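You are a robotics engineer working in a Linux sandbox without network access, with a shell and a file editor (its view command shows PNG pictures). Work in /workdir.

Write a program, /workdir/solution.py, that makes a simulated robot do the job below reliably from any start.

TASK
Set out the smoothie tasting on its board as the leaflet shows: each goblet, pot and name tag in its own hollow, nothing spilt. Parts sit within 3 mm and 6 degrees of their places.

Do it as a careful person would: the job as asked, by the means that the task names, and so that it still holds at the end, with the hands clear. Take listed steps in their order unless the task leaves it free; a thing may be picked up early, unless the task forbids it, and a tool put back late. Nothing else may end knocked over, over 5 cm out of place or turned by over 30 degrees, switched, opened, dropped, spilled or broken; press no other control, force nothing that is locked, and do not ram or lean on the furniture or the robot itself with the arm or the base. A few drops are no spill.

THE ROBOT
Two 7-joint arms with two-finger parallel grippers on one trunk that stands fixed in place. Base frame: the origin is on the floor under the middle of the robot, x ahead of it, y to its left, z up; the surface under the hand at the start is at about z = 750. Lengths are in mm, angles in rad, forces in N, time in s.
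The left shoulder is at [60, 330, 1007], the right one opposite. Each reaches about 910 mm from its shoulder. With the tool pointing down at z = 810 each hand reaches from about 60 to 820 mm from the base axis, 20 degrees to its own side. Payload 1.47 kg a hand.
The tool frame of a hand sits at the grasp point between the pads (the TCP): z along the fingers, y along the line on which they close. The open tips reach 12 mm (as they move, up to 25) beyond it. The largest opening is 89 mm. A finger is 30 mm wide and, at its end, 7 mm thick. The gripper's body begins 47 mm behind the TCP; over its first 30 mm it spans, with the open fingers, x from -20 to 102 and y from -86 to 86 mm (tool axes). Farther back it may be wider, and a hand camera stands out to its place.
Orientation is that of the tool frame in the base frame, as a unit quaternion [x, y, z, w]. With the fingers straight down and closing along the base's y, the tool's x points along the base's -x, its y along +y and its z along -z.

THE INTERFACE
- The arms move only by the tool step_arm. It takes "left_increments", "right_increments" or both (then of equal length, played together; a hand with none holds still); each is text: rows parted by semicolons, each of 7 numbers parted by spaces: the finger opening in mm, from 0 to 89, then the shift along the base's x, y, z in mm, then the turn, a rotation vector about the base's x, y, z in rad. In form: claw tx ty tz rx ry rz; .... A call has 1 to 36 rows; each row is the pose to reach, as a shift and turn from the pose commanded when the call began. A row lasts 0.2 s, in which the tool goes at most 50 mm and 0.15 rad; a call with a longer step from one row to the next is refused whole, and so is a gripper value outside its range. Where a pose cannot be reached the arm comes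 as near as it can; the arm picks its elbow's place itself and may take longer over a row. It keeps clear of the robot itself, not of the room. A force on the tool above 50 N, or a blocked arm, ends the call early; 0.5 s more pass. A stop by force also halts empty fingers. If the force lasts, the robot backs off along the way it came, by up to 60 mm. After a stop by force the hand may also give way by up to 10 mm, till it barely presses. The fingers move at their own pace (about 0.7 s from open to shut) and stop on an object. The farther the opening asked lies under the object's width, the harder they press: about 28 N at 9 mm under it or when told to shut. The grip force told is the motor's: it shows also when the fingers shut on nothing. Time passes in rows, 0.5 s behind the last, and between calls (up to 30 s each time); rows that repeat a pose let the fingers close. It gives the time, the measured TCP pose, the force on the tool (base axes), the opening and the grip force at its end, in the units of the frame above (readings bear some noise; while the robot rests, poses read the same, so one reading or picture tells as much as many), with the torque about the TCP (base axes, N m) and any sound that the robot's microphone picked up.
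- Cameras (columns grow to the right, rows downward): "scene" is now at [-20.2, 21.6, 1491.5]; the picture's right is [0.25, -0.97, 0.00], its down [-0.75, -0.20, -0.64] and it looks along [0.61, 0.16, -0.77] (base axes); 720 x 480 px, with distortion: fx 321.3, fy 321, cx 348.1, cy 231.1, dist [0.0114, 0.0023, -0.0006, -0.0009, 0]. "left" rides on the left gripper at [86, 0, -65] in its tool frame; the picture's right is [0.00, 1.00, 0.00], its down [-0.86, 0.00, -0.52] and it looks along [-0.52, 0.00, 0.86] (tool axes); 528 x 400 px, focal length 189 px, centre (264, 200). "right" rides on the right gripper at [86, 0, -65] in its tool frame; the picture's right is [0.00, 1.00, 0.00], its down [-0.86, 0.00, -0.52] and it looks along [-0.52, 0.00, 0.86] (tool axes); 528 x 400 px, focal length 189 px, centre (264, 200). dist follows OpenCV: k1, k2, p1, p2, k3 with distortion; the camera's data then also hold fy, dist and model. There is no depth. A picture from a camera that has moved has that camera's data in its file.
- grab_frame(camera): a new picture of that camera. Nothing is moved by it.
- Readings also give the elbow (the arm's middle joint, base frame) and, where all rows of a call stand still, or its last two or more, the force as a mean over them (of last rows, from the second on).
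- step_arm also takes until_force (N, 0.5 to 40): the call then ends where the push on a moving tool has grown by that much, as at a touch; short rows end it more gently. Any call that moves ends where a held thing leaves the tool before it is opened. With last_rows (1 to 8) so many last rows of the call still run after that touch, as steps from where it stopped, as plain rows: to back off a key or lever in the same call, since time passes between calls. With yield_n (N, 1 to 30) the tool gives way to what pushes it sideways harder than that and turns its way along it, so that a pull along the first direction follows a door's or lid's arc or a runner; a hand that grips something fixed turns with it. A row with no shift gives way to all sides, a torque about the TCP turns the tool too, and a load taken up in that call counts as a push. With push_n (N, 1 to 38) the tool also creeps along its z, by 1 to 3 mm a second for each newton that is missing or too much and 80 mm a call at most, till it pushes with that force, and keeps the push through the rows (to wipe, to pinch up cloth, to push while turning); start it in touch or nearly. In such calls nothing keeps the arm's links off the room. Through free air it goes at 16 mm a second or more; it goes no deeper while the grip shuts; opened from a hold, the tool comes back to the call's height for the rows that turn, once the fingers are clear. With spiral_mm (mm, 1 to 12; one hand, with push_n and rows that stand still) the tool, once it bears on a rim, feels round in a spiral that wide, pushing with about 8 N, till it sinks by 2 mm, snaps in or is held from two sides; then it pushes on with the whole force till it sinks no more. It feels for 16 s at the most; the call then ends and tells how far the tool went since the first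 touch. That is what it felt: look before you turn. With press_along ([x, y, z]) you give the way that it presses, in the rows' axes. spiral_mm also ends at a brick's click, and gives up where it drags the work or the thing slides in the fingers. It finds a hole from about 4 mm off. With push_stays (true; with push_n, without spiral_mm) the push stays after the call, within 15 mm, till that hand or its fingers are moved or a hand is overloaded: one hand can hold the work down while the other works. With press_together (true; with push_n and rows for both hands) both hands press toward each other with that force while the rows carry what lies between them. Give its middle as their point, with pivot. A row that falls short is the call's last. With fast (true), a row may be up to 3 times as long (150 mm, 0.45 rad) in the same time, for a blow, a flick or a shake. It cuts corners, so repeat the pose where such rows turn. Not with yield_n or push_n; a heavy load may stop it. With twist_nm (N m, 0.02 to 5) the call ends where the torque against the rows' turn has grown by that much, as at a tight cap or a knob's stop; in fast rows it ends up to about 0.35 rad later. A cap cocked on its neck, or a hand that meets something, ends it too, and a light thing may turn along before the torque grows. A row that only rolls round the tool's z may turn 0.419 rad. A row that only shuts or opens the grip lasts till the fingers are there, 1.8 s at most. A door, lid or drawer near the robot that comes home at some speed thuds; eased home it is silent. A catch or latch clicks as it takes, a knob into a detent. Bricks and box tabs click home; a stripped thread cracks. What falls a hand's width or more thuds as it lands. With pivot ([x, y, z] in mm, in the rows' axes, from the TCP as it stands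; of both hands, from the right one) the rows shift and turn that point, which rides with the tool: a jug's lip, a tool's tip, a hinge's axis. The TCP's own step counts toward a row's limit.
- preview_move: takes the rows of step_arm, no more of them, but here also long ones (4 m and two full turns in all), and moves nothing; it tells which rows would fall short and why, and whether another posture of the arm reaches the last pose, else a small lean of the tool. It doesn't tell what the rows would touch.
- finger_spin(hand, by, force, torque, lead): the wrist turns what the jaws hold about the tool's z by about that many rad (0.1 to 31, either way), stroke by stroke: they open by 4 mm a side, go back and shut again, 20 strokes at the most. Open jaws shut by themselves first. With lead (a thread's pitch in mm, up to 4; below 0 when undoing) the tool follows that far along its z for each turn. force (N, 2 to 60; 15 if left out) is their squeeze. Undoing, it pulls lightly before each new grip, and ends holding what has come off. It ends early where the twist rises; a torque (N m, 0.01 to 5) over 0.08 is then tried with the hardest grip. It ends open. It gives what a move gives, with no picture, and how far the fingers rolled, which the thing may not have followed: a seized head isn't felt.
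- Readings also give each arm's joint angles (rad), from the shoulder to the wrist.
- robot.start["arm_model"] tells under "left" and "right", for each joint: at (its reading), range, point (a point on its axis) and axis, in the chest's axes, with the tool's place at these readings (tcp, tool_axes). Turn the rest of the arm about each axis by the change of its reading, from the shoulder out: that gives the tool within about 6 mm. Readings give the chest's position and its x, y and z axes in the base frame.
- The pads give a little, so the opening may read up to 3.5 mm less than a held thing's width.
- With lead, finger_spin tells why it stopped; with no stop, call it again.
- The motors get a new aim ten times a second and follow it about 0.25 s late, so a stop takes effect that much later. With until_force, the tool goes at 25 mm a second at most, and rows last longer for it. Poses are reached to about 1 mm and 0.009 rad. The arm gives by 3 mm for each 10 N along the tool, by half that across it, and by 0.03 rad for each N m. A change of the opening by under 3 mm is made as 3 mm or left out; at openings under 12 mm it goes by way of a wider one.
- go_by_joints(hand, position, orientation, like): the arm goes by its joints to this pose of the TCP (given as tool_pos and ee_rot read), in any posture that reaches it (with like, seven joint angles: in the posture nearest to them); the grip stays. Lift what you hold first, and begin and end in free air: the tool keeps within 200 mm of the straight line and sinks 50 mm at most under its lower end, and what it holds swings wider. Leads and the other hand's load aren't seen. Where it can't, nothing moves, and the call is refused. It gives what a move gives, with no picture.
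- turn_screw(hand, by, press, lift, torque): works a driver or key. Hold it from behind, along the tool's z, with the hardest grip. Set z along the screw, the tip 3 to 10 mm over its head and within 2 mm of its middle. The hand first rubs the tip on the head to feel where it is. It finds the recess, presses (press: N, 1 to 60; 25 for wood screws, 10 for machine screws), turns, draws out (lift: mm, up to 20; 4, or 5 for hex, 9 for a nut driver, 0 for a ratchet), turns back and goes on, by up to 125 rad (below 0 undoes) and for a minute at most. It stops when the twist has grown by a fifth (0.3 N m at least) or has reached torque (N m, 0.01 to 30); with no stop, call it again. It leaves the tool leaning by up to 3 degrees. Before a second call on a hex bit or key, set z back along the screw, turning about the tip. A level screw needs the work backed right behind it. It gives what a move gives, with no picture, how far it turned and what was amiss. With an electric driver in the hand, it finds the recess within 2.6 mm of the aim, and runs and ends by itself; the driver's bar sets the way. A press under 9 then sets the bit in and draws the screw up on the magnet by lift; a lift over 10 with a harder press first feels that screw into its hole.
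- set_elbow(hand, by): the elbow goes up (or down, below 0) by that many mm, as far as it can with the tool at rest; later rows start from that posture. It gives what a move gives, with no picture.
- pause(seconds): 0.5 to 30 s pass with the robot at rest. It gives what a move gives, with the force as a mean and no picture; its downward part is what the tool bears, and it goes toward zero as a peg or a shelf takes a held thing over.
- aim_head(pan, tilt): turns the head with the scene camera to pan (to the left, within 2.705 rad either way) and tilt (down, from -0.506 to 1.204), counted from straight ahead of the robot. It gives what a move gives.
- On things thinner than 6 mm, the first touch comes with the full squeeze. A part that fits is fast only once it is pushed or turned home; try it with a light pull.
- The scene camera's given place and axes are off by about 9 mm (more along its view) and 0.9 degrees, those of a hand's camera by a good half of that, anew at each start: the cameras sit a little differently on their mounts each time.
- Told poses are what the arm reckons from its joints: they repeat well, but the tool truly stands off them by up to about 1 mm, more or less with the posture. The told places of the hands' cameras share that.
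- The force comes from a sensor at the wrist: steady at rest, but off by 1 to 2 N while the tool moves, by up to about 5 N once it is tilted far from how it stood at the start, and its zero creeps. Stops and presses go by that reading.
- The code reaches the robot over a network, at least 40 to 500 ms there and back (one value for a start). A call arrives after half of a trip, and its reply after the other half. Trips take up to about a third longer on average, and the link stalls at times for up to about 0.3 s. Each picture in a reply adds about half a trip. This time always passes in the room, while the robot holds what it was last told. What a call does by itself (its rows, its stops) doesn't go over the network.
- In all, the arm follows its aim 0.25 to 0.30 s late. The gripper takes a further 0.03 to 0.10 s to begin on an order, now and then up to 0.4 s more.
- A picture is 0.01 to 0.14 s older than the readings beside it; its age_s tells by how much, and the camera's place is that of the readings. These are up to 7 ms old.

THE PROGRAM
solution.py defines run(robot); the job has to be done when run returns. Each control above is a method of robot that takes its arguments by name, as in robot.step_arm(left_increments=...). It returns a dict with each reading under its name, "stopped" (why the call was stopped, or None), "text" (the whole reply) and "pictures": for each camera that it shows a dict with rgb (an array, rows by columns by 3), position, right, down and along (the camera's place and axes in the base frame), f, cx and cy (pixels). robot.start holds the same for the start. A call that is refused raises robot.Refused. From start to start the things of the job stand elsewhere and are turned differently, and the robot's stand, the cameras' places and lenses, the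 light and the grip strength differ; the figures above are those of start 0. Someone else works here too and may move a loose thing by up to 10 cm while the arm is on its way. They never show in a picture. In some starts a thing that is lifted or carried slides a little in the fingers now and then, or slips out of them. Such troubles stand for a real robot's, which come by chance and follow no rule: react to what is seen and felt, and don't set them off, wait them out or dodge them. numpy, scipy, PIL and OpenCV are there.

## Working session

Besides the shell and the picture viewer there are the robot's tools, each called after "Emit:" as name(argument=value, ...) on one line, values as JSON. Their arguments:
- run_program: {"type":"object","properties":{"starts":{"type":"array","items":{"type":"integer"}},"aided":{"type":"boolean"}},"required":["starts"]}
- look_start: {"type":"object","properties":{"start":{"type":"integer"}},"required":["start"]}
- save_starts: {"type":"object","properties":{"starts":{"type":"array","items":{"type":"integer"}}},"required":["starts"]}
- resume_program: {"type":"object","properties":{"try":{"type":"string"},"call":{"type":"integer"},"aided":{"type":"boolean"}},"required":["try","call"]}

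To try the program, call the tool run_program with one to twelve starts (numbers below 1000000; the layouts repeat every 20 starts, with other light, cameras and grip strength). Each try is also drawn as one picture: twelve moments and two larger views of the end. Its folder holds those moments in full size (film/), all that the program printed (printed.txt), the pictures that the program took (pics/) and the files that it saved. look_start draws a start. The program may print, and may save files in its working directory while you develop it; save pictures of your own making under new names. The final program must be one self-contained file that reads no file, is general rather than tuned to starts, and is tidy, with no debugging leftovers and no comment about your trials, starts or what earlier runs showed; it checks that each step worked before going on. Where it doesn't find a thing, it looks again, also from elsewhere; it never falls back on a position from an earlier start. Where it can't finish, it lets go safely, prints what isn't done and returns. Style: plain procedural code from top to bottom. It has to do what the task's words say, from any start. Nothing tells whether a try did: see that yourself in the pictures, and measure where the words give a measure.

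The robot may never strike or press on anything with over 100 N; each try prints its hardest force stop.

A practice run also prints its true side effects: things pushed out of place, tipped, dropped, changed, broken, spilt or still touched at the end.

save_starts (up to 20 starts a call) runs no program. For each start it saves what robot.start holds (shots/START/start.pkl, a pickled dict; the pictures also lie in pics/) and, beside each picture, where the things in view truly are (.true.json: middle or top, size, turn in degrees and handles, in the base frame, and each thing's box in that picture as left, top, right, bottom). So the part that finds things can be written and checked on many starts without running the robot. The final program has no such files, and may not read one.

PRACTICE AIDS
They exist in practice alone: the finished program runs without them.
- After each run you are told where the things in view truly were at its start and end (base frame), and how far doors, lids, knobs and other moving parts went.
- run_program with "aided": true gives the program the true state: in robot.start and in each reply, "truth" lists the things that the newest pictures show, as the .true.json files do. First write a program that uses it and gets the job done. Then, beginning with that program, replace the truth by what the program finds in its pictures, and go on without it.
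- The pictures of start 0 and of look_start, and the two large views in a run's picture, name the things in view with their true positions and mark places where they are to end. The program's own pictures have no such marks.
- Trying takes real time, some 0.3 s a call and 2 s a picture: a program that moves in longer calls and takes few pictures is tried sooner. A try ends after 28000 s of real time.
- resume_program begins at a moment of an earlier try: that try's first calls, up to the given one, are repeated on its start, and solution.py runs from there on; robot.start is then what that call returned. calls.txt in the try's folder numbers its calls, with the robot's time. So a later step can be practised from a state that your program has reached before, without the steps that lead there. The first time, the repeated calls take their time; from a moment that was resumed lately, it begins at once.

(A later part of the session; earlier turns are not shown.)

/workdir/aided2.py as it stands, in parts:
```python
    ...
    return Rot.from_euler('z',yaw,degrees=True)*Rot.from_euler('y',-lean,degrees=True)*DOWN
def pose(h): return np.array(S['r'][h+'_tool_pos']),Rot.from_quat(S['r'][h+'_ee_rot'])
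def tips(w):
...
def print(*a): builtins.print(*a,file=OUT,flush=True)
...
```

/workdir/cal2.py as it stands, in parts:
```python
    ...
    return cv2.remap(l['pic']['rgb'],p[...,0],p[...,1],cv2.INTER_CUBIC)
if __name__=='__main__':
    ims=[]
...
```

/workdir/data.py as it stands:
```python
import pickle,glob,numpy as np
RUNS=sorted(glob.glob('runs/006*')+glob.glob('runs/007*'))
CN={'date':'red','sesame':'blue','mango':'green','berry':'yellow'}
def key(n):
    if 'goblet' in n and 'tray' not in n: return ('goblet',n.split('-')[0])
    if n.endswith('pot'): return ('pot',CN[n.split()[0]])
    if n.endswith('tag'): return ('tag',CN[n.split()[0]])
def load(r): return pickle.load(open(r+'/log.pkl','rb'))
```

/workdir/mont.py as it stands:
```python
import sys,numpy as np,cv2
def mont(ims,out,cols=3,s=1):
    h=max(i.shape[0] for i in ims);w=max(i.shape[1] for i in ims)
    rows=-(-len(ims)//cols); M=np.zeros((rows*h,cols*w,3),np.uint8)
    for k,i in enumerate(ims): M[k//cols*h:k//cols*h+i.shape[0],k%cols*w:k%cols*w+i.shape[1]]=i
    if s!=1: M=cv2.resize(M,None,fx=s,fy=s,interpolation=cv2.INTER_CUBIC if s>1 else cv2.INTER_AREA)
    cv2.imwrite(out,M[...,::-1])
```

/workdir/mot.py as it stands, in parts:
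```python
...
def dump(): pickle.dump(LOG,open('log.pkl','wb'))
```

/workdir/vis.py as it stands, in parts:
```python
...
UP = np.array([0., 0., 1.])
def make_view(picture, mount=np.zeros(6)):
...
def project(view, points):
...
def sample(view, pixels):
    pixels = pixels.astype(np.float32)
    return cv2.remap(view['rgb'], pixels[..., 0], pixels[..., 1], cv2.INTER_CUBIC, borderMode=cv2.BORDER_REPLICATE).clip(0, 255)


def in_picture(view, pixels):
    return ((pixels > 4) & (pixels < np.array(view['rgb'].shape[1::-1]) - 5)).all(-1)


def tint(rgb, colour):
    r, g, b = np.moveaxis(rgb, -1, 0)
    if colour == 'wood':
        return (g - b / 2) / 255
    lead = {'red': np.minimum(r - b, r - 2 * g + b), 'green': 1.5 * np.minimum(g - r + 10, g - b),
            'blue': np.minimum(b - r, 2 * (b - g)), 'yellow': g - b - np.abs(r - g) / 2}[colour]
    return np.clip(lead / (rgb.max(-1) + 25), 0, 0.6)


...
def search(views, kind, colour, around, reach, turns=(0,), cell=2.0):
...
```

```bash
cd /workdir; cat >> vis.py <<'E'


def arc(radius, height, facing, first, last, side=1, centre=(0, 0)):
    angles = np.radians(np.arange(first, last + 1, 10.0)) + facing
    out = np.stack([np.cos(angles), np.sin(angles), 0 * angles], 1)
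    return np.stack([radius * out + [*centre, height], side * out, np.cross(UP, out)], 1)


def line(start, end, out, step=3):
    length = np.linalg.norm(np.subtract(end, start))
    return np.array([[p, out, np.subtract(end, start) / length] for p in np.linspace(start, end, int(length / step) + 1)])

G = dict(ro=22., ri=20., zt=105., zb=100., rf=22., zf=0., zf2=2., pro=21., pri=18.5, pz=30., pf=16., pfz=0., ty=23., ly=20., l0=12., l1=39., t0=0., t1=44.)

def contour(kind, eye):
    facing = np.arctan2(eye[1], eye[0])
    if kind == 'goblet':
        pieces = [arc(G['ro'], G['zt'], facing, 95, 265), arc(G['ro'], G['zb'], facing, -75, 75), arc(G['ri'], G['zt'], facing, -65, 65, -1),
                  arc(G['ri'], G['zb'], facing, 125, 235, -1), arc(G['rf'], G['zf'], facing, -80, 80),
                  arc(G['rf'], G['zf2'], facing, 90, 120), arc(G['rf'], G['zf2'], facing, -120, -90)]
    elif kind == 'pot':
        pieces = [arc(G['pro'], G['pz'], facing, 70, 290), arc(G['pri'], G['pz'], facing, -70, 70, -1), arc(G['pf'], G['pfz'], facing, -60, 60)]
    elif kind == 'tag':
        x = 3 * np.sign(eye[0])
        pieces = [line([-x, -20, G['t1']], [-x, 20, G['t1']], UP), line([x, -20, G['t0']], [x, 20, G['t0']], -UP),
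                  line([x, -17, G['l1']], [x, 17, G['l1']], -UP), line([x, -17, G['l0']], [x, 17, G['l0']], UP)]
        for s in (-1, 1):
            pieces += [line([x, G['ty'] * s, 12], [x, G['ty'] * s, 42], [0, s, 0]), line([x, G['ly'] * s, 15], [x, G['ly'] * s, 36], [0, -s, 0])]
    else:
        pieces = []
        for s in (-1, 1):
            pieces += [line([85 * s, -135, 0], [85 * s, 135, 0], [s, 0, 0], 4), line([-75, 145 * s, 0], [75, 145 * s, 0], [0, s, 0], 4)]
    global sizes
    sizes = [len(p) for p in pieces]
    return np.concatenate(pieces)

MODE = dict(gate=.15, sig=1.2, n=1.)
def find_edges(view, points, outs, tangents, colour, window):
    pixels = project(view, points)
    along = project(view, points + 0.1 * tangents) - pixels
    along /= np.linalg.norm(along, axis=1, keepdims=True) + 1e-9
    normals = along[:, ::-1] * [1, -1]
    normals *= np.sign(((project(view, points + 0.1 * outs) - pixels) * normals).sum(1, keepdims=True))
    steps = np.arange(-window - 3, window + 3.1, 0.5)
    lines = pixels[:, None] + steps[:, None] * normals[:, None]
    profile = np.mean([sample(view, lines + k * along[:, None]) for k in (-1, 0, 1)], 0)
    slope = np.linalg.norm(gaussian_filter1d(profile, MODE['sig'], axis=1, order=1), axis=2)[:, 6:-6]
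    if colour == 'wood':
        gate = np.minimum(profile[:, :-12].max(2), profile[:, 12:].max(2)) > 0.4 * profile.max((1, 2))[:, None]
    else:
        shade = tint(profile, colour)
        gate = np.clip((shade[:, 3:-9] - shade[:, 9:-3]) / MODE['gate'], 0, 1)
    strength = slope * gate * np.exp(-0.5 * (steps[6:-6] / window) ** 2)
    peak = strength[:, 1:-1].argmax(1) + 1
    before, at, after = np.take_along_axis(slope * gate, peak[:, None] + [-1, 0, 1], 1).T
    shift = steps[peak + 6] + 0.25 * np.clip((after - before) / np.maximum(2 * at - before - after, 1e-6), -2, 2)
    found = (at > 2.5) & (at >= 0.95 * np.maximum(before, after)) & in_picture(view, pixels)
    return pixels + shift[:, None] * normals, normals, found, in_picture(view, pixels)


def adjust(scene, guess, spread, colour, windows):
    values = np.array(guess, float)
    for window in windows:
        edges = [find_edges(view, *shape.transpose(1, 0, 2), colour, window) for view, shape in scene(values)]

        def misses(values):
            return np.concatenate([((project(view, shape[:, 0]) - pixels) * normals).sum(1)[found]
                                   for (view, shape), (pixels, normals, found, _) in zip(scene(values), edges)])

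        def costs(values):
            miss = misses(values)
            scale = 0.2 + 0.15 * window
            return np.r_[np.sign(miss) * scale * np.sqrt(np.log1p((miss / scale) ** 2)), (values - guess) / spread]

        values = least_squares(costs, values, method='lm', x_scale=spread, ftol=1e-4).x
    global last
    last = (edges, scene(values))
    return values, (abs(misses(values)) < 1).sum() / max(sum(edge[3].sum() for edge in edges), 30)


def posed(shape, pose, pivot=0):
    turned = (shape - [[0, 0, pivot], [0, 0, 0], [0, 0, 0]]) @ Rot.from_rotvec(pose[3:], degrees=True).as_matrix().T
    turned[:, 0] += pose[:3]
    return turned


def outline(view, kind, pose):
    return contour(kind, Rot.from_rotvec(pose[3:], degrees=True).inv().apply(view['eye'] - pose[:3]))


def fit(view, kind, colour, pose, spread, windows, pivot=0):
    shape = outline(view, kind, pose)
    lever = np.array([0, 0, pivot])
    guess = np.r_[pose[:3] + Rot.from_rotvec(pose[3:], degrees=True).apply(lever), pose[3:]]
    values, quality = adjust(lambda values: [(view, posed(shape, values, pivot))], guess, np.array(spread, float), colour, windows)
    return np.r_[values[:3] - Rot.from_rotvec(values[3:], degrees=True).apply(lever), values[3:]], quality


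def calibrate(pictures, board):
    shape = contour('board', UP)
    views = [make_view(picture) for picture in pictures]

    def scene(values):
        return [(remount(view, values[:6]), posed(shape, values[6:])) for view in views]

    values, quality = adjust(scene, np.r_[np.zeros(6), board], np.array([8, 8, 8, 1, 1, 1, 20, 20, 1, .05, .05, 5]), 'wood', (10, 7, 4, 2, 2))
    return values[:6], values[6:], quality


def remount(view, mount):
    return dict(view, eye=view['eye'] + view['axes'] @ mount[:3], axes=view['axes'] @ Rot.from_rotvec(mount[3:], degrees=True).as_matrix())
E
cat > t2.py <<'E'
from data import *
import vis,time,json
from vis import *
np.set_printoptions(suppress=True,linewidth=200,precision=1)
t0=time.time(); M={}
for r in RUNS:
    L=load(r); T=L[0]['truth']; V=[make_view(L[0]['pic'])]
    s,p,a=search(V,'board','wood',[500,0,773],450,range(-44,45,4),3)
    b=T['tasting board']
    for h in ('right','left'):
        P=[l['pic'] for l in L if l['tag']=='cal' and l['hand']==h]
        s,q,a=search([make_view(x) for x in P],'board','wood',p,60,np.arange(-6,7,2)+a)
        m,bd,ql=calibrate(P,np.r_[q,0,0,a]); M[r,h]=(m,bd)
        print(r[9:],h,'%.2f'%s,q[:2]-b['centre'][:2],m,bd-[*b['centre'][:2],773,0,0,b['yaw']+90],'%.2f'%ql)
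pickle.dump(M,open('mounts.pkl','wb'))
print(time.time()-t0)
E
python3 t2.py
```

```text
start1 right 0.17 [3. 0.] [-2.8 -4.2  5.   0.4  0.3 -0.2] [-0.4  0.6 -0.6 -0.  -0.   0.6] 0.93
start1 left 0.19 [-5.  0.] [-3.8  0.9 10.2 -0.4  0.3 -0.5] [-0.1  1.1  0.2 -0.  -0.   0.5] 0.93
start14 right 0.19 [-1.  4.] [-1.1  2.1  9.   0.5 -0.1 -0. ] [ 0.2  0.2 -0.6 -0.   0.   0.4] 0.94
start14 left 0.22 [-5.  2.] [-1.9  6.3  1.  -0.1 -0.3  0.4] [ 0.4 -0.8  1.8  0.  -0.   0.4] 0.94
start16 right 0.20 [ 6. -4.] [-1.  -0.9 -9.2  0.1 -0.1 -0.5] [ 0.9 -0.3  0.8  0.   0.   0.1] 0.95
start16 left 0.13 [2. 6.] [ -3.5  -0.2 -13.9  -0.3   0.2  -0.5] [-0.  -0.7  1.1  0.  -0.  -0.1] 0.93
start8 right 0.21 [-5. -2.] [ 3.4 -1.5  8.3 -0.3  0.3 -0. ] [ 0.1 -0.1 -0.4  0.   0.  -0.2] 0.94
start8 left 0.18 [-5. -8.] [ 7.4  5.6 -0.6  0.2  0.1  0.1] [-0.7 -0.4  0.  -0.   0.  -0.1] 0.95
start0 right 0.16 [ 5. -6.] [ -3.1  -4.7 -10.2  -0.3   0.1   0.3] [ 0.1 -1.2  0.6 -0.  -0.  -0.1] 0.89
start0 left 0.24 [ 1. -2.] [1.5 1.8 4.2 0.2 0.5 0.1] [ 1.4 -0.1  1.  -0.  -0.   0.2] 0.90
start10 right 0.21 [0. 1.] [-3.   3.5 -3.1 -0.   0.4 -0.4] [ 0.4 -0.8  1.2  0.   0.  -0.2] 0.92
start10 left 0.15 [ 2. -1.] [ 2.   2.3 -9.1 -0.2  0.   0.3] [ 0.6  0.7  1.3 -0.  -0.  -0.1] 0.94
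start11 right 0.02 [-25.  21.] [ -7.1  -0.8 -10.7   0.7   0.1   2.2] [-18.7  12.4  -0.4  -0.    0.   -2.5] 0.31
start11 left 0.16 [-3.  1.] [-0.1  0.5 11.3 -0.  -0.2  0.1] [ 0.1  0.   1.3  0.  -0.  -0.1] 0.87
start12 right 0.22 [6. 5.] [-2.1 -3.6 -7.8  0.1 -0.9 -0.1] [-0.4 -0.2  1.8  0.  -0.   0.3] 0.95
start12 left 0.20 [2. 1.] [-1.9  1.3 -7.6  0.5  0.3 -0.1] [-0.4 -0.5  0.7  0.  -0.   0.4] 0.95
start13 right 0.14 [-4.  0.] [ 0.3 -3.  11.6  0.1  0.2  0.3] [-1.  -0.2 -0.  -0.  -0.  -0. ] 0.94
start13 left 0.15 [-2. -6.] [ 6.1  2.5  1.9 -0.1  0.1 -0.4] [ 0.3  0.2 -0.4  0.   0.   0. ] 0.93
start15 right 0.25 [ 3. -1.] [-1.7 -0.9 -2.2  0.3  0.3 -0.1] [-0.3  0.1  0.2  0.   0.  -0.5] 0.96
start15 left 0.21 [ 1. -3.] [ 5.8 -0.3  1.9  0.   0.1 -0.8] [-0.8  1.   1.4  0.  -0.  -0.4] 0.90
start3 right 0.16 [4. 3.] [ -1.2   3.1 -10.4   0.1   0.1  -0.1] [ 1.4 -1.  -0.4 -0.  -0.  -0.2] 0.92
start3 left 0.28 [2. 1.] [ 1.1 -1.  -2.8  0.3  0.   0. ] [-0.3  0.2  0.  -0.  -0.  -0.1] 0.95
start4 right 0.22 [4. 2.] [-1.9 -3.8 -6.9 -0.2 -0.3 -0. ] [-0.1 -0.3  0.7 -0.  -0.   0. ] 0.96
start4 left 0.25 [0. 0.] [ 2.8 -1.   4.  -0.1 -0.4 -0.2] [-0.5  0.1 -0.7  0.   0.  -0.3] 0.94
start5 right 0.18 [3. 0.] [ -1.    1.2 -13.2   0.1   0.1  -0.1] [ 0.5  1.6  1.2  0.  -0.   0. ] 0.95
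start5 left 0.21 [1. 0.] [-0.   0.7  3.1  0.8 -0.   0.7] [-0.1 -1.1  1.4 -0.  -0.  -0.2] 0.95
start6 right 0.22 [0. 2.] [-1.6  0.6  5.2  0.3 -0.   0. ] [-0.2 -0.6  0.  -0.  -0.   0.3] 0.96
start6 left 0.25 [0. 2.] [-4.2  0.4 -3.8  0.   0.2  0.2] [ 1.  -0.3  1.  -0.  -0.   0.1] 0.93
start7 right 0.22 [ 2. -3.] [-2.1  2.6 -7.6  0.6 -0.1  0.5] [ 0.5 -1.1  0.1 -0.  -0.  -0.1] 0.93
start7 left 0.26 [-2. -1.] [ 0.2  2.6  1.9 -0.3 -0.3  0.3] [ 0.7  0.3  0.8  0.  -0.   0. ] 0.92
start9 right 0.16 [ 0. -2.] [ 1.7  1.7 -7.2 -0.7  0.1  0.2] [-0.1  0.6 -0.5 -0.   0.  -0.1] 0.89
start9 left 0.20 [2. 2.] [-1.2 -1.3 -6.5  0.1  0.3 -0.1] [-0.4 -0.5  0.2  0.   0.  -0.2] 0.93
10.229171991348267
```

```bash
cd /workdir; cat > t3.py <<'E'
from data import *
import vis,time,json,tr
from vis import *
np.set_printoptions(suppress=True,linewidth=200,precision=2)
old=vis.tint
D=[]
for r in RUNS:
    L=load(r); D.append((r,L[0]['truth']['tasting board'],[L[0]['pic']],[[l['pic'] for l in L if l['tag']=='cal' and l['hand']==h] for h in ('right','left')]))
for k in (0,.25,.5):
    vis.tint=lambda rgb,c:(rgb[...,1]-k*rgb[...,2])/255
    o=[];o2=[]
    for r,b,S,H in D:
        s,p,a=search([make_view(S[0])],'board','wood',[500,0,773],450,range(-44,45,4),3); o.append((np.linalg.norm(p[:2]-b['centre'][:2]),s/vis.second))
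        for P in H:
            s,q,a=search([make_view(x) for x in P],'board','wood',p,60,np.arange(-6,7,2)+a); o2.append((np.linalg.norm(q[:2]-b['centre'][:2]),s,s/vis.second))
    o=np.array(o);o2=np.array(o2);print(k,o.max(0),o.min(0),o2.max(0),o2.min(0),o2[12])
E
python3 t3.py
```

```text
0 [26.08  1.51] [6.08 1.28] [8.49 0.4  1.92] [0.   0.11 1.13] [7.62 0.11 1.13]
0.25 [26.08  1.51] [6.08 1.29] [7.81 0.34 1.89] [0.   0.06 1.11] [7.62 0.06 1.11]
0.5 [26.08  1.51] [6.08 1.29] [32.65  0.28  1.85] [0.   0.02 1.18] [32.65  0.02  1.18]
```

```bash
cd /workdir; sed -i 's|return (g - b / 2) / 255|return (g - b / 4) / 255|' vis.py; python3 t2.py | grep start11; cat > t4.py <<'E'
from data import *
import vis,time,sys
from vis import *
np.set_printoptions(suppress=True,linewidth=200,precision=2)
M=pickle.load(open('mounts.pkl','rb'))
H={'goblet':105,'pot':30,'tag':44}; PIV={'goblet':63,'pot':30,'tag':32}
def cases(tag):
    for r in RUNS:
        for i,l in enumerate(load(r)):
            if l['tag'].startswith(tag+' '):
                n=l['tag'][len(tag)+1:]; t=l['truth'][n]
                if t['tilt']>10 or (tag=='over' and l['last'][l['hand']+'_width']<30): continue
                m,bd=M[r,l['hand']]; b=l['truth']['tasting board']
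                yield (r[9:],i,l['hand']),key(n),make_view(l['pic'],m),t,bd,b,l
def report(R):
    for k in H:
        A=np.array([r[2] for r in R if r[1][0]==k]); print(k,len(A),'mean',np.median(A,0),'\n     std',A.std(0),'min q',A[:,-1].min())
        S=[r for r in R if r[1][0]==k]
        for r in sorted(S,key=lambda r:-np.abs(r[2][:2]-np.median(A,0)[:2]).max())[:3]+sorted(S,key=lambda r:r[2][-1])[:3]: print('      ',*r)
if __name__=='__main__':
    R=[];t0=time.time()
    for id,k,v,t,bd,b,l in cases('pre'):
        tp=l['last'][l['hand']+'_tool_pos']
        s,q,a=search([v],*k,[*(np.array(t['centre'][:2])+[.7,-.6]),754],60,range(-20,21,5) if k[0]=='tag' else (0,))
        p,ql=fit(v,*k,np.r_[q,0,0,a],[5,5,1,.1,.1,5 if k[0]=='tag' else .01],(4,3,2))
        R.append((id,k,np.r_[p[:2]-t['centre'][:2],p[2]-754,(p[5]-t['yaw']-90)*(k[0]=='tag'),q[:2]-p[:2],s,vis.second,ql]))
    report(R);print(time.time()-t0)
E
python3 t4.py
```

```text
start11 right 0.06 [-7. -3.] [ 3.9  5.1 -0.5 -0.6  0.   0.2] [-0.9 -1.   0.3 -0.  -0.  -0. ] 0.82
start11 left 0.20 [-3.  1.] [-0.1  0.5 11.3 -0.  -0.2  0.1] [ 0.1  0.   1.3  0.  -0.  -0.1] 0.87
goblet 66 mean [-0.44  0.14  0.56  0.   -0.31  1.42  0.27  0.08  0.86] 
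     std [0.56 0.76 0.55 0.   0.6  0.77 0.03 0.01 0.08] min q 0.6352941176470588
       ('start10', 19, 'left') ('goblet', 'yellow') [-0.64  1.97  0.72 -0.   -0.66  1.43  0.24  0.06  0.85]
       ('start1', 13, 'left') ('goblet', 'red') [-0.49  1.88  0.08  0.   -0.81 -0.48  0.3   0.07  0.72]
       ('start10', 16, 'left') ('goblet', 'green') [-0.34  1.78  0.32  0.   -0.96  1.62  0.27  0.1   0.75]
       ('start14', 13, 'left') ('goblet', 'red') [-0.49 -0.01  0.49  0.   -0.81  1.41  0.26  0.08  0.64]
       ('start14', 24, 'left') ('goblet', 'yellow') [-0.59 -0.97  1.55 -0.   -0.71  2.37  0.21  0.08  0.66]
       ('start14', 10, 'left') ('goblet', 'red') [-1.07 -0.38  0.39  0.   -0.23 -0.22  0.26  0.06  0.67]
pot 70 mean [ 0.83 -0.35 -0.19  0.   -0.76  0.43  0.32  0.07  0.84] 
     std [1.07 0.8  0.38 0.   0.74 0.53 0.04 0.02 0.13] min q 0.3333333333333333
       ('start5', 31, 'right') ('pot', 'yellow') [ 5.16  0.04  0.01  0.   -0.46 -0.64  0.34  0.06  0.75]
       ('start11', 25, 'right') ('pot', 'blue') [-2.27  0.98  0.01 -0.    0.97  0.42  0.16  0.06  0.33]
       ('start11', 31, 'right') ('pot', 'yellow') [-2.05  1.36 -0.18  0.    0.75  0.04  0.25  0.07  0.39]
       ('start11', 25, 'right') ('pot', 'blue') [-2.27  0.98  0.01 -0.    0.97  0.42  0.16  0.06  0.33]
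       ('start11', 28, 'right') ('pot', 'green') [-0.78  2.02 -0.19  0.   -0.52 -0.62  0.15  0.05  0.33]
       ('start11', 31, 'right') ('pot', 'yellow') [-2.05  1.36 -0.18  0.    0.75  0.04  0.25  0.07  0.39]
tag 63 mean [ 1.61 -0.49  0.33  0.1  -1.58  0.26  0.51  0.14  0.66] 
     std [2.61 0.99 0.36 1.21 0.72 0.62 0.09 0.03 0.08] min q 0.044444444444444446
       ('start11', 37, 'right') ('tag', 'blue') [-18.56   5.27  -0.02  -9.27  -0.74   0.13   0.17   0.12   0.04]
       ('start5', 40, 'right') ('tag', 'red') [ 2.29  1.88  0.65  0.17 -1.59 -0.48  0.51  0.13  0.66]
       ('start5', 46, 'right') ('tag', 'green') [ 2.84  1.74  0.78  0.44 -2.14 -0.34  0.52  0.15  0.66]
       ('start11', 37, 'right') ('tag', 'blue') [-18.56   5.27  -0.02  -9.27  -0.74   0.13   0.17   0.12   0.04]
       ('start6', 43, 'right') ('tag', 'yellow') [ 1.82 -0.81  0.48 -0.28 -1.12  0.21  0.34  0.09  0.59]
       ('start14', 50, 'right') ('tag', 'yellow') [ 0.87  0.16  0.01  0.52 -2.17  1.24  0.37  0.09  0.61]
2.876591444015503
```

```bash
cd /workdir; cat > t5.py <<'E'
from t4 import *
from mont import mont
def bfit(v,bd): return fit(v,'board','wood',bd,[1,1,.5,.05,.05,.2],(3,2))
def tpose(k,t,b,pb):
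    d=pb[:3]-[*b['centre'][:2],773]
    return np.r_[np.array([*t['centre'][:2],t['foot_top_z'][0]])+d,0,0,(t['yaw']+90)*(k[0]=='tag')]
def draw(v,s=4,w=60):
    E,S=vis.last; px=project(v,S[0][1][:,0]); c=px.mean(0).round().astype(int); x0,y0=c[0]-w,c[1]-int(w*1.3)
    A=np.float32([[s,0,-x0*s+(s-1)/2],[0,s,-y0*s+(s-1)/2]])
    im=cv2.warpAffine(v['rgb'].astype(np.uint8),A,(2*w*s,int(2.6*w)*s),flags=cv2.INTER_CUBIC)
    for p,e,f in zip(px,E[0][0],E[0][2]):
        cv2.circle(im,tuple((A@[*p,1]).round().astype(int)),1,(255,0,255),-1)
        if f: cv2.circle(im,tuple((A@[*e,1]).round().astype(int)),1,(0,255,255),-1)
    return im[::-1,::-1]
if __name__=='__main__':
  for tag in ('pre','over'):
    D={}; ims=[]
    for id,k,v,t,bd,b,l in cases(tag):
        if t['tilt']>0 or id[0]=='start11': continue
        pb=bd if tag=='pre' else bfit(v,bd)[0]
        p=tpose(k,t,b,pb); p[2]-=(pb[2]-773)*(tag=='pre')
        fit(v,*k,p,[1e-3]*6,(3,))
        (px,n,f,_),(_,sh)=vis.last[0][0],vis.last[1][0]
        mm=((px-project(v,sh[:,0]))*n).sum(1)*((sh[:,0]-v['eye'])@v['axes'][:,2])/v['focal'][0]; mm[~f]=np.nan
        parts=np.split(mm,np.cumsum(vis.sizes)[:-1])
        D.setdefault(k[0],[]).append([[np.nanmedian(x) if np.isfinite(x).any() else np.nan,np.isfinite(x).mean()] for x in parts])
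        if id[0]=='start3' and tag=='over' and k[1] in('blue','yellow'): ims.append(draw(v,4,60))
    for k,A in D.items():
        A=np.array(A); print(tag,k,'off',np.nanmedian(A[...,0],0),'sd',np.nanstd(A[...,0],0),'found',A[...,1].mean(0))
  mont(ims,'pics/b.png',3)
E
python3 t5.py 2>/dev/null
```

```text
pre goblet off [ 0.42 -0.13  0.67 -0.09 -0.06  0.04  0.74] sd [0.52 0.36 0.46 0.85 0.47 0.58 0.64] found [0.96 0.95 0.88 0.9  0.99 0.5  0.48]
pre pot off [-0.45  0.4  -0.57] sd [0.57 0.59 0.54] found [0.92 0.93 0.89]
pre tag off [-0.03 -2.4  -1.32  1.72 -0.3  -0.1  -0.48  0.12] sd [0.52 0.08 0.52 0.47 0.32 0.31 0.34 0.34] found [0.99 0.03 0.74 0.75 0.98 0.99 0.98 1.  ]
over goblet off [-0.4  -0.45 -0.17 -0.82  0.06  0.23  0.38] sd [0.42 0.27 0.44 0.39 0.3  0.45 0.42] found [0.57 0.84 0.77 0.57 0.97 0.99 0.97]
over pot off [-0.28  0.27 -0.56] sd [0.5  0.41 0.35] found [0.81 0.93 0.77]
over tag off [-0.09 -0.52 -1.31  1.76 -0.43 -0.22 -0.54  0.2 ] sd [0.39 0.56 0.67 0.29 0.4  0.41 0.4  0.4 ] found [0.91 0.98 0.41 0.44 0.96 0.97 0.97 0.97]
```

View /workdir/pics/b.png

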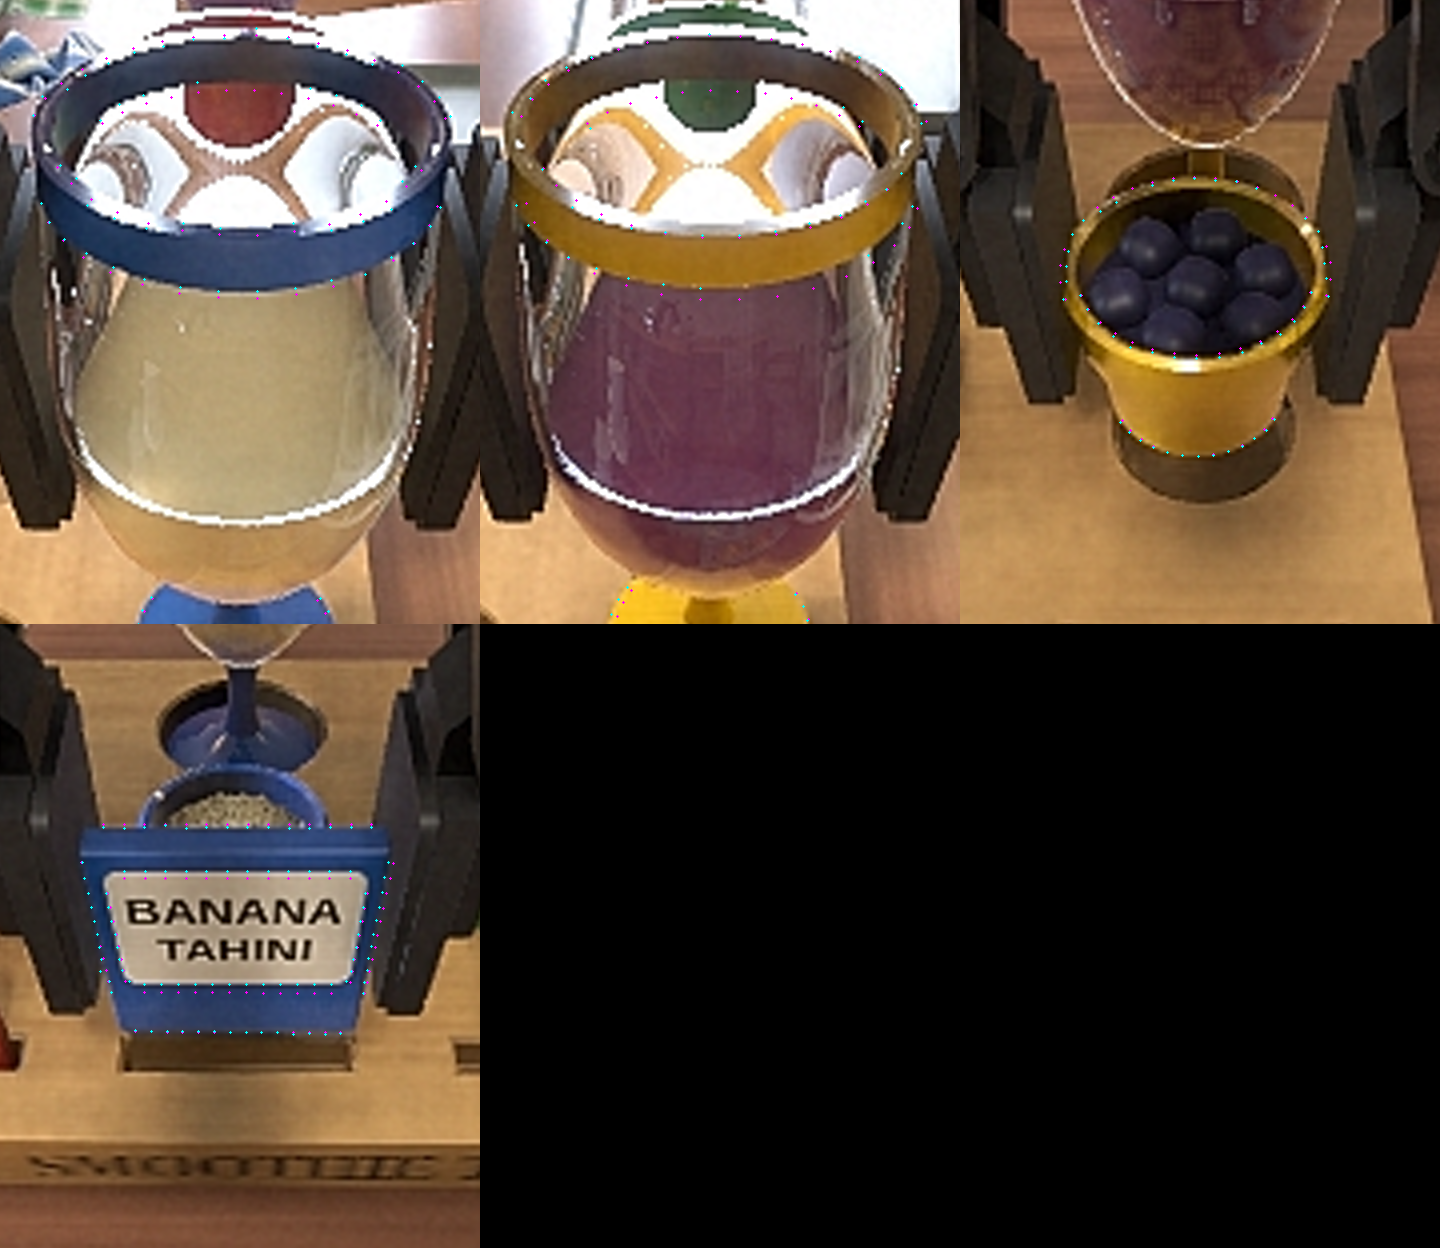

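```bash
cd /workdir; cat > t6.py <<'E'
from t5 import *
C={k:[] for k in H}
for tag in ('pre','over'):
    for id,k,v,t,bd,b,l in cases(tag):
        if t['tilt']>0 or id[0]=='start11' or (id[0]=='start5' and id[1]>30): continue
        pb=bd if tag=='pre' else bfit(v,bd)[0]
        p=tpose(k,t,b,pb); v['rgb']=v['rgb'].astype(np.uint8)
        C[k[0]].append((k,v,p,tag))
for kind,names in (('goblet','ro ri zt zb rf zf2'),('pot','pro pri pz pf'),('tag','ty ly l0 l1 t0 t1')):
    names=names.split()
    for w in (4,3,2):
        E=[find_edges(dict(v,rgb=v['rgb'].astype(np.float32)),*posed(outline(v,kind,p),p).transpose(1,0,2),k[1],w) for k,v,p,_ in C[kind]]
        def res(x):
            vis.G.update(zip(names,x))
            return np.concatenate([(((project(v,posed(outline(v,kind,p),p)[:,0])-e[0])*e[1]).sum(1))[e[2]] for (k,v,p,_),e in zip(C[kind],E)])
        x=least_squares(res,[vis.G[n] for n in names],loss='soft_l1',f_scale=.5,ftol=1e-5).x; res(x)
    print(dict(zip(names,x.round(2).tolist())))
E
python3 t6.py
```

```text
{'ro': 22.56, 'ri': 19.23, 'zt': 104.24, 'zb': 101.23, 'rf': 22.11, 'zf2': 2.76}
{'pro': 20.52, 'pri': 18.19, 'pz': 29.97, 'pf': 15.51}
{'ty': 22.6, 'ly': 19.92, 'l0': 14.94, 'l1': 41.04, 't0': 0.96, 't1': 43.83}
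```

```bash
cd /workdir; sed -i 's/^G = dict.*/G = dict(ro=22.3, ri=19.6, zt=104.6, zb=100.9, rf=22.1, zf=0., zf2=2.5, pro=20.55, pri=18.2, pz=30., pf=15.5, pfz=0., ty=22.65, ly=20., l0=15., l1=41., t0=0.8, t1=43.9)/' vis.py; cat > t7.py <<'E'
from t5 import *
def nominal(k,l):
    h=l['hand']; p=np.array(l['last'][h+'_tool_pos']); R=Rot.from_quat(l['last'][h+'_ee_rot']); ax=R.as_matrix()[:,2]
    if k[0]=='goblet': return np.r_[p-[0,0,78],0,0,0]
    y=R.as_matrix()[:,1]
    return np.r_[p+23.5*ax-[0,0,{'pot':14,'tag':21}[k[0]]+15*np.hypot(*ax[:2])],0,0,np.degrees(np.arctan2(-y[0],y[1]))*(k[0]=='tag')]
if __name__=='__main__':
    R=[];t0=time.time();B=[]
    for id,k,v,t,bd,b,l in cases('over'):
        pb,qb=bfit(v,bd); g=nominal(k,l); B.append(np.r_[pb-bd,qb])
        best=None
        for dz in (0,-6,6):
            p,ql=fit(v,*k,g+[0,0,dz,0,0,0],[3,3,3,3,3,2 if k[0]=='tag' else .01],(8,5,3,2),PIV[k[0]])
            if best is None or ql>best[1]+.03: best=p,ql
        p,ql=best
        c=p[:3]+Rot.from_rotvec(p[3:],degrees=True).apply([0,0,H[k[0]]/2])
        tc=np.array(t['centre'])+pb[:3]-[*b['centre'][:2],773]
        R.append((id,k,np.r_[c-tc,p[3:5],(p[5]-t['yaw']-90)*(k[0]=='tag'),t['tilt'],ql]))
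    report(R);B=np.array(B);print(B.mean(0),B.std(0),np.sort(B[:,-1])[:20],time.time()-t0)
    for r in R:
        if r[2][6]>1: print(*r)
E
python3 t7.py
```

```text
goblet 67 mean [-0.02 -0.15  0.32  0.22  0.03  0.    0.    0.65] 
     std [0.47 0.54 0.43 0.25 0.61 0.   0.62 0.05] min q 0.5294117647058824
       ('start9', 14, 'left') ('goblet', 'blue') [ 0.06  1.63 -1.4  -0.17  0.07 -0.    0.    0.64]
       ('start6', 14, 'left') ('goblet', 'blue') [-0.27  1.18  0.58  0.2  -0.11 -0.    0.    0.62]
       ('start14', 21, 'left') ('goblet', 'green') [-1.12  0.64 -0.12  0.32 -2.52 -0.    3.    0.66]
       ('start14', 25, 'left') ('goblet', 'yellow') [-0.7  -0.24  0.52  0.43 -3.93 -0.    4.    0.53]
       ('start11', 20, 'left') ('goblet', 'yellow') [ 0.03 -0.34  0.39  0.46  0.01 -0.    0.    0.58]
       ('start16', 21, 'left') ('goblet', 'yellow') [-0.03  0.73 -0.46 -0.07 -0.35 -0.    0.    0.59]
pot 66 mean [ 0.06  0.07  0.08  0.28 -0.14  0.    0.    0.8 ] 
     std [22.92 46.49  4.82  0.56  1.07  0.    0.57  0.13] min q 0.11764705882352941
       ('start5', 38, 'right') ('pot', 'yellow') [-169.1   342.21   28.49    0.03    0.98    0.      0.      0.12]
       ('start5', 37, 'right') ('pot', 'yellow') [-82.94 172.01  25.7    0.99  -0.     0.     0.     0.18]
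       ('start11', 26, 'right') ('pot', 'blue') [ 2.56  0.09 -0.28  1.06 -4.63 -0.    0.    0.73]
       ('start5', 38, 'right') ('pot', 'yellow') [-169.1   342.21   28.49    0.03    0.98    0.      0.      0.12]
       ('start5', 37, 'right') ('pot', 'yellow') [-82.94 172.01  25.7    0.99  -0.     0.     0.     0.18]
       ('start15', 31, 'right') ('pot', 'green') [ 0.28  0.4  -0.57 -0.66 -0.44 -0.    0.    0.63]
tag 67 mean [ 0.21 -0.18 -0.25 -0.14 -0.01 -0.17  0.    0.94] 
     std [0.52 0.38 0.34 0.37 0.61 0.36 0.43 0.04] min q 0.7888888888888889
       ('start11', 44, 'right') ('tag', 'yellow') [ 2.19 -0.27 -0.31  0.42  0.18  0.06  0.    0.99]
       ('start11', 35, 'right') ('tag', 'red') [ 1.35  0.34 -0.68  0.3  -0.02 -0.2   1.    0.83]
       ('start6', 35, 'right') ('tag', 'red') [-0.81 -0.21  0.14 -0.23  0.71  0.06  1.    0.97]
       ('start11', 38, 'right') ('tag', 'blue') [ 0.89 -0.21  0.26 -0.01 -0.26 -0.06  0.    0.79]
       ('start11', 35, 'right') ('tag', 'red') [ 1.35  0.34 -0.68  0.3  -0.02 -0.2   1.    0.83]
       ('start12', 45, 'right') ('tag', 'yellow') [-0.02  0.59  0.07 -0.2   0.72 -0.98  0.    0.87]
[ 0.14  0.1  -0.11  0.    0.   -0.    0.74] [0.33 0.3  0.26 0.01 0.01 0.05 0.06] [0.58 0.58 0.58 0.59 0.6  0.61 0.61 0.61 0.62 0.62 0.62 0.63 0.63 0.63 0.64 0.64 0.65 0.65 0.65 0.66] 10.678324937820435
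('start1', 40, 'right') ('pot', 'yellow') [ 0.91  0.31 -1.63  1.2  -0.04 -0.    2.    0.84]
('start1', 52, 'right') ('tag', 'green') [-0.02 -0.43 -0.23 -1.55  0.88  0.23  2.    0.96]
('start1', 53, 'right') ('tag', 'green') [ 0.03 -0.21 -0.03 -1.63  0.98  0.28  2.    0.93]
('start14', 21, 'left') ('goblet', 'green') [-1.12  0.64 -0.12  0.32 -2.52 -0.    3.    0.66]
('start14', 25, 'left') ('goblet', 'yellow') [-0.7  -0.24  0.52  0.43 -3.93 -0.    4.    0.53]
('start10', 23, 'right') ('pot', 'red') [ 0.95 -0.39 -0.82  2.87  2.1  -0.    3.    0.76]
('start10', 27, 'right') ('pot', 'blue') [ 0.35 -0.85  0.31  1.45  0.14 -0.    2.    0.69]
```

```bash
cd /workdir; cat > t8.py <<'E'
from t4 import *
t0=time.time(); A={}
for r in RUNS:
    L=load(r); T=L[0]['truth']; bd=M[r,'left'][1]
    V=[make_view(l['pic'],M[r,l['hand']][0]) for l in L if l['tag'] in('cal','survey')]
    o=r[9:]
    for n,t in T.items():
        k=key(n)
        if not k: continue
        s,q,a=search(V,*k,[bd[0]+50,bd[1],754],480,range(-30,31,15) if k[0]=='tag' else (0,),3)
        e=np.linalg.norm(q[:2]-t['centre'][:2]); A.setdefault(k,[]).append((e,s,vis.second))
        if e>5 or s<vis.second*1.3: o+=' %s%s %d(%.2f/%.2f)'%(k[1],k[0],e,s,vis.second)
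    print(o)
for k in sorted(A): a=np.array(A[k]);print(k,np.median(a,0),a[:,1].min(),a[:,2].max())
print(time.time()-t0)
E
python3 t8.py
```

```text
start1 redtag 504(0.18/0.14) greenpot 138(0.11/0.10)
start14 redtag 129(0.15/0.14) yellowgoblet 145(0.08/0.08)
start16 yellowgoblet 1(0.09/0.07)
start8
start0
start10 redtag 1(0.17/0.16)
start11 redpot 5(0.15/0.05) redtag 1(0.13/0.12) bluetag 421(0.10/0.10) yellowtag 2(0.12/0.11)
start12 redtag 0(0.21/0.17)
start13 greenpot 1(0.10/0.09)
start15
start3 redtag 2(0.19/0.16)
start4 greenpot 136(0.11/0.11)
start5
start6 redgoblet 1(0.16/0.13) yellowgoblet 145(0.08/0.08)
start7 redtag 1(0.20/0.15) yellowgoblet 2(0.10/0.08)
start9
('goblet', 'blue') [1.86 0.24 0.08] 0.1602650284767151 0.09275787323713303
('goblet', 'green') [1.95 0.18 0.08] 0.11592686176300049 0.09793606400489807
('goblet', 'red') [1.99 0.19 0.11] 0.15796785056591034 0.12748540937900543
('goblet', 'yellow') [2.13 0.12 0.08] 0.08054278790950775 0.0944662094116211
('pot', 'blue') [2.81 0.18 0.08] 0.08827179670333862 0.08482329547405243
('pot', 'green') [1.37 0.16 0.09] 0.09615853428840637 0.10594235360622406
('pot', 'red') [2.01 0.2  0.06] 0.14319109916687012 0.085023894906044
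('pot', 'yellow') [2.11 0.21 0.06] 0.10977012664079666 0.08607769757509232
('tag', 'blue') [1.79 0.44 0.17] 0.09686460345983505 0.1985841989517212
('tag', 'green') [1.77 0.46 0.14] 0.17945845425128937 0.1699099987745285
('tag', 'red') [1.94 0.2  0.14] 0.1257510930299759 0.1672259420156479
('tag', 'yellow') [1.82 0.32 0.11] 0.11719980090856552 0.14588750898838043
29.9004864692688
```

```bash
cd /workdir; cat > t9.py <<'E'
from t5 import *
ims=[]
for id,k,v,t,bd,b,l in cases('pre'):
    if id[0]=='start8' and k==('pot','green'):
        h=l['hand']; p=np.array(l['last'][h+'_tool_pos']); R=Rot.from_quat(l['last'][h+'_ee_rot']); print(l['last'][h+'_width'])
        y,z=np.meshgrid(np.arange(-100,100,.2),np.arange(-60,30,.2))
        for x in (15,):
            P=R.apply(np.stack([0*y+x,y,z],-1).reshape(-1,3)).reshape(*y.shape,3)+p
            im=(255*(sample(v,project(v,P))/255)**.6).astype(np.uint8)
            for yy in range(-100,100,10): cv2.line(im,((yy+100)*5,0),((yy+100)*5,450),(0,255,255),1); cv2.putText(im,str(yy),((yy+100)*5+2,445),0,.4,(0,0,255))
            for zz in range(-60,30,10): cv2.line(im,(0,(zz+60)*5),(1000,(zz+60)*5),(0,255,255),1); cv2.putText(im,str(zz),(2,(zz+60)*5+12),0,.4,(0,0,255))
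            ims.append(im)
        break
mont(ims,'pics/b.png',1)
E
python3 t9.py
```

```text
61.6
```

View /workdir/pics/b.png

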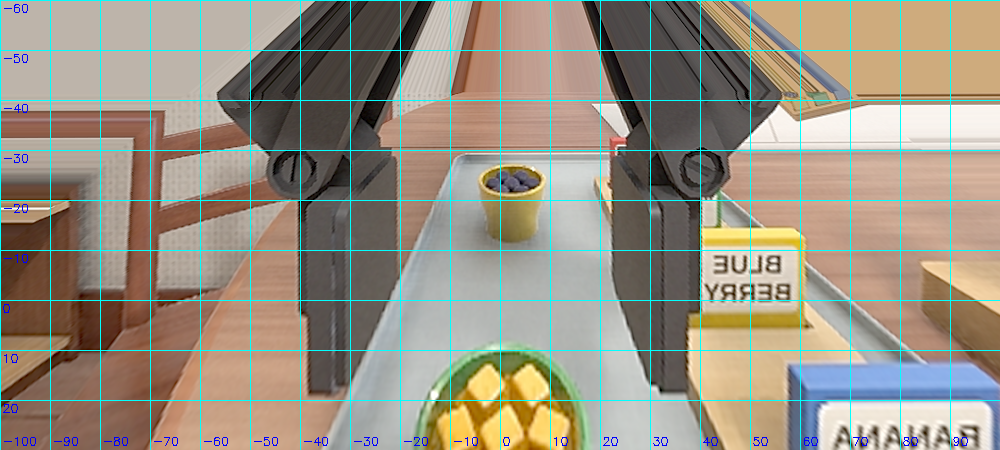

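```bash
cd /workdir; grep -h -B2 -A1 LOST runs/00[67]*/out.txt runs/006*/printed.txt | grep -v joints | cut -c1-330 | head -40; grep -h SLID runs/007*/out.txt | cut -c1-140 | head -30
```

```text
   !! SLID 125 177.8 [  4.9  13.8 -20.8  17. ] -> [  7.9  17.3 -85.9   0. ] -94.0 26.0 21.0 [-0.3, -0.4, -0.4]  []
   !! SLID 126 180.9 [  7.9  17.3 -85.9   0. ] -> [  81.7 -180.1  -51.2    0. ] -94.0 26.0 21.1 [-0.2, -0.1, 0.1]  []
   LOST berry pot right lean 0 t=177 call 124 w 26.0 F 20.8 [529.3 -35.9 820.2] {'name': 'berry pot', 'centre': [611.0, -216.0, 769.0], 'size': [42.0, 42.0, 30.0], 'yaw': -94.0, 'tilt': 0, 'foot_top_z': [754.0, 784.0]}
{'name': 'berry pot', 'centre': [611.0, -216.0, 769.0], 'size': [42.0, 42.0, 30.0], 'yaw': -94.0, 'tilt': 0, 'foot_top_z': [754.0, 784.0]}
--
   STOP stopped in row 5 (left hand): the held thing left the tool; the commanded pose is now the measured one [563.9 344.  938.2] [564. 344. 958.] [-0.499, 0.161, 0.499, 1.951, -0.093, 1.054, -1.531]
   !! SLID 27 53.8 [  0.1   0.3 -26.    0. ] -> [  -5.9   -1.  -132.2    0. ] -90.0 0.0 22.2 [0.0, -0.1, -0.3] stopped in row 5 (left hand): the held thing left the tool; the comman []
   LOST red-stemmed goblet left lean 0 t=52 call 26 w 50.8 F 27.8 [563.9 344.  938.2] {'name': 'red-stemmed goblet', 'centre': [558.0, 343.0, 806.0], 'size': [51.0, 51.0, 105.0], 'yaw': -90.0, 'tilt': 0, 'foot_top_z': [754.0, 859.0]}
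{'name': 'red-stemmed goblet', 'centre': [558.0, 343.0, 806.0], 'size': [51.0, 51.0, 105.0], 'yaw': -90.0, 'tilt': 0, 'foot_top_z': [754.0, 859.0]}
--
   !! SLID 95 172.7 [  4.5  -9.4 -55.    0. ] -> [  0.3  -0.3 -85.7   0. ] -90.0 0.0 22.2 [0.0, -0.3, 0.3]  []
   !! SLID 96 179.6 [  0.3  -0.3 -85.7   0. ] -> [ 231.6 -360.4  -50.7    0. ] -90.0 0.0 22.5 [-0.5, 0.0, 0.1]  []
   LOST sesame pot right lean 0 t=171 call 94 w 0.0 F 22.8 [370.4  51.4 819.7] {'name': 'sesame pot', 'centre': [602.0, -309.0, 769.0], 'size': [42.0, 42.0, 30.0], 'yaw': -90.0, 'tilt': 0, 'foot_top_z': [754.0, 784.0]}
{'name': 'sesame pot', 'centre': [602.0, -309.0, 769.0], 'size': [42.0, 42.0, 30.0], 'yaw': -90.0, 'tilt': 0, 'foot_top_z': [754.0, 784.0]}
--
   STOP stopped in row 6 (left hand): the held thing left the tool; the commanded pose is now the measured one [714.2 443.7 957.1] [714. 444. 958.] [-0.291, 0.761, 0.222, 0.988, -0.154, 1.412, -1.677]
   !! SLID 27 41.2 [ -0.7   0.1 -25.4   0. ] -> [  -9.2   -0.7 -151.1    0. ] -91.0 0.0 7.8 [-0.9, 0.6, -0.1] stopped in row 6 (left hand): the held thing left the tool; the comman []
   LOST red-stemmed goblet left lean 0 t=39 call 26 w 50.7 F 27.6 [714.2 443.7 957.1] {'name': 'red-stemmed goblet', 'centre': [705.0, 443.0, 806.0], 'size': [51.0, 51.0, 105.0], 'yaw': -91.0, 'tilt': 0, 'foot_top_z': [754.0, 859.0]}
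{'name': 'red-stemmed goblet', 'centre': [705.0, 443.0, 806.0], 'size': [51.0, 51.0, 105.0], 'yaw': -91.0, 'tilt': 0, 'foot_top_z': [754.0, 859.0]}
   !! SLID 83 133.8 [  0.5   0.6 -22.6   0. ] -> [  1.3   1.3 -14.8   3. ] -79.0 40.3 27.0 [-0.3, -0.5, -0.8]  []
   !! SLID 97 153.2 [  0.1  -0.1 -23.1   0. ] -> [  0.5   1.  -20.7   2. ] -78.0 40.9 28.0 [-0.3, -0.2, -0.7]  []
   !! SLID 148 235.8 [ -0.4  -0.3 -21.9   0. ] -> [ -0.3  -0.5 -24.2   0. ] -90.0 46.0 22.2 [0.1, 0.4, 0.2]  []
   !! SLID 135 225.9 [  0.    0.1 -22.4   0. ] -> [  0.4   0.3 -28.7   0. ] -90.0 46.0 27.2 [0.2, 0.4, 0.0]  []
   !! SLID 161 268.3 [ -0.1   0.2 -22.9   0. ] -> [  0.2  -0.5 -27.4   0. ] -90.0 46.0 28.2 [0.3, 0.2, -0.1]  []
   !! SLID 125 177.8 [  4.9  13.8 -20.8  17. ] -> [  7.9  17.3 -85.9   0. ] -94.0 26.0 21.0 [-0.3, -0.4, -0.4]  []
   !! SLID 126 180.9 [  7.9  17.3 -85.9   0. ] -> [  81.7 -180.1  -51.2    0. ] -94.0 26.0 21.1 [-0.2, -0.1, 0.1]  []
   !! SLID 138 196.9 [  3.7  10.9 -17.3   5. ] -> [  3.3   9.1 -89.    0. ] -91.0 36.1 13.7 [-0.3, -0.1, -0.3]  []
   !! SLID 139 199.9 [  3.3   9.1 -89.    0. ] -> [  84.2 -171.6  -53.1    0. ] -91.0 36.4 13.4 [-0.3, -0.2, -0.1]  []
   !! SLID 141 201.9 [  84.2 -171.6  -53.1    0. ] -> [ 168.6 -342.   -52.8    0. ] -91.0 36.4 13.2 [-0.6, 0.0, -0.2]  []
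   !! SLID 143 204.8 [ 168.6 -342.   -52.8    0. ] -> [ 167.5 -342.1  -25.     0. ] -91.0 36.4 12.6 [-0.2, -0.1, -0.1] stopped in row 12 (ri
   !! SLID 135 222.6 [  6.7  -0.3 -25.6   0. ] -> [  6.7   0.  -28.6   1. ] -90.0 45.9 28.0 [0.2, -0.3, -0.1]  []
```

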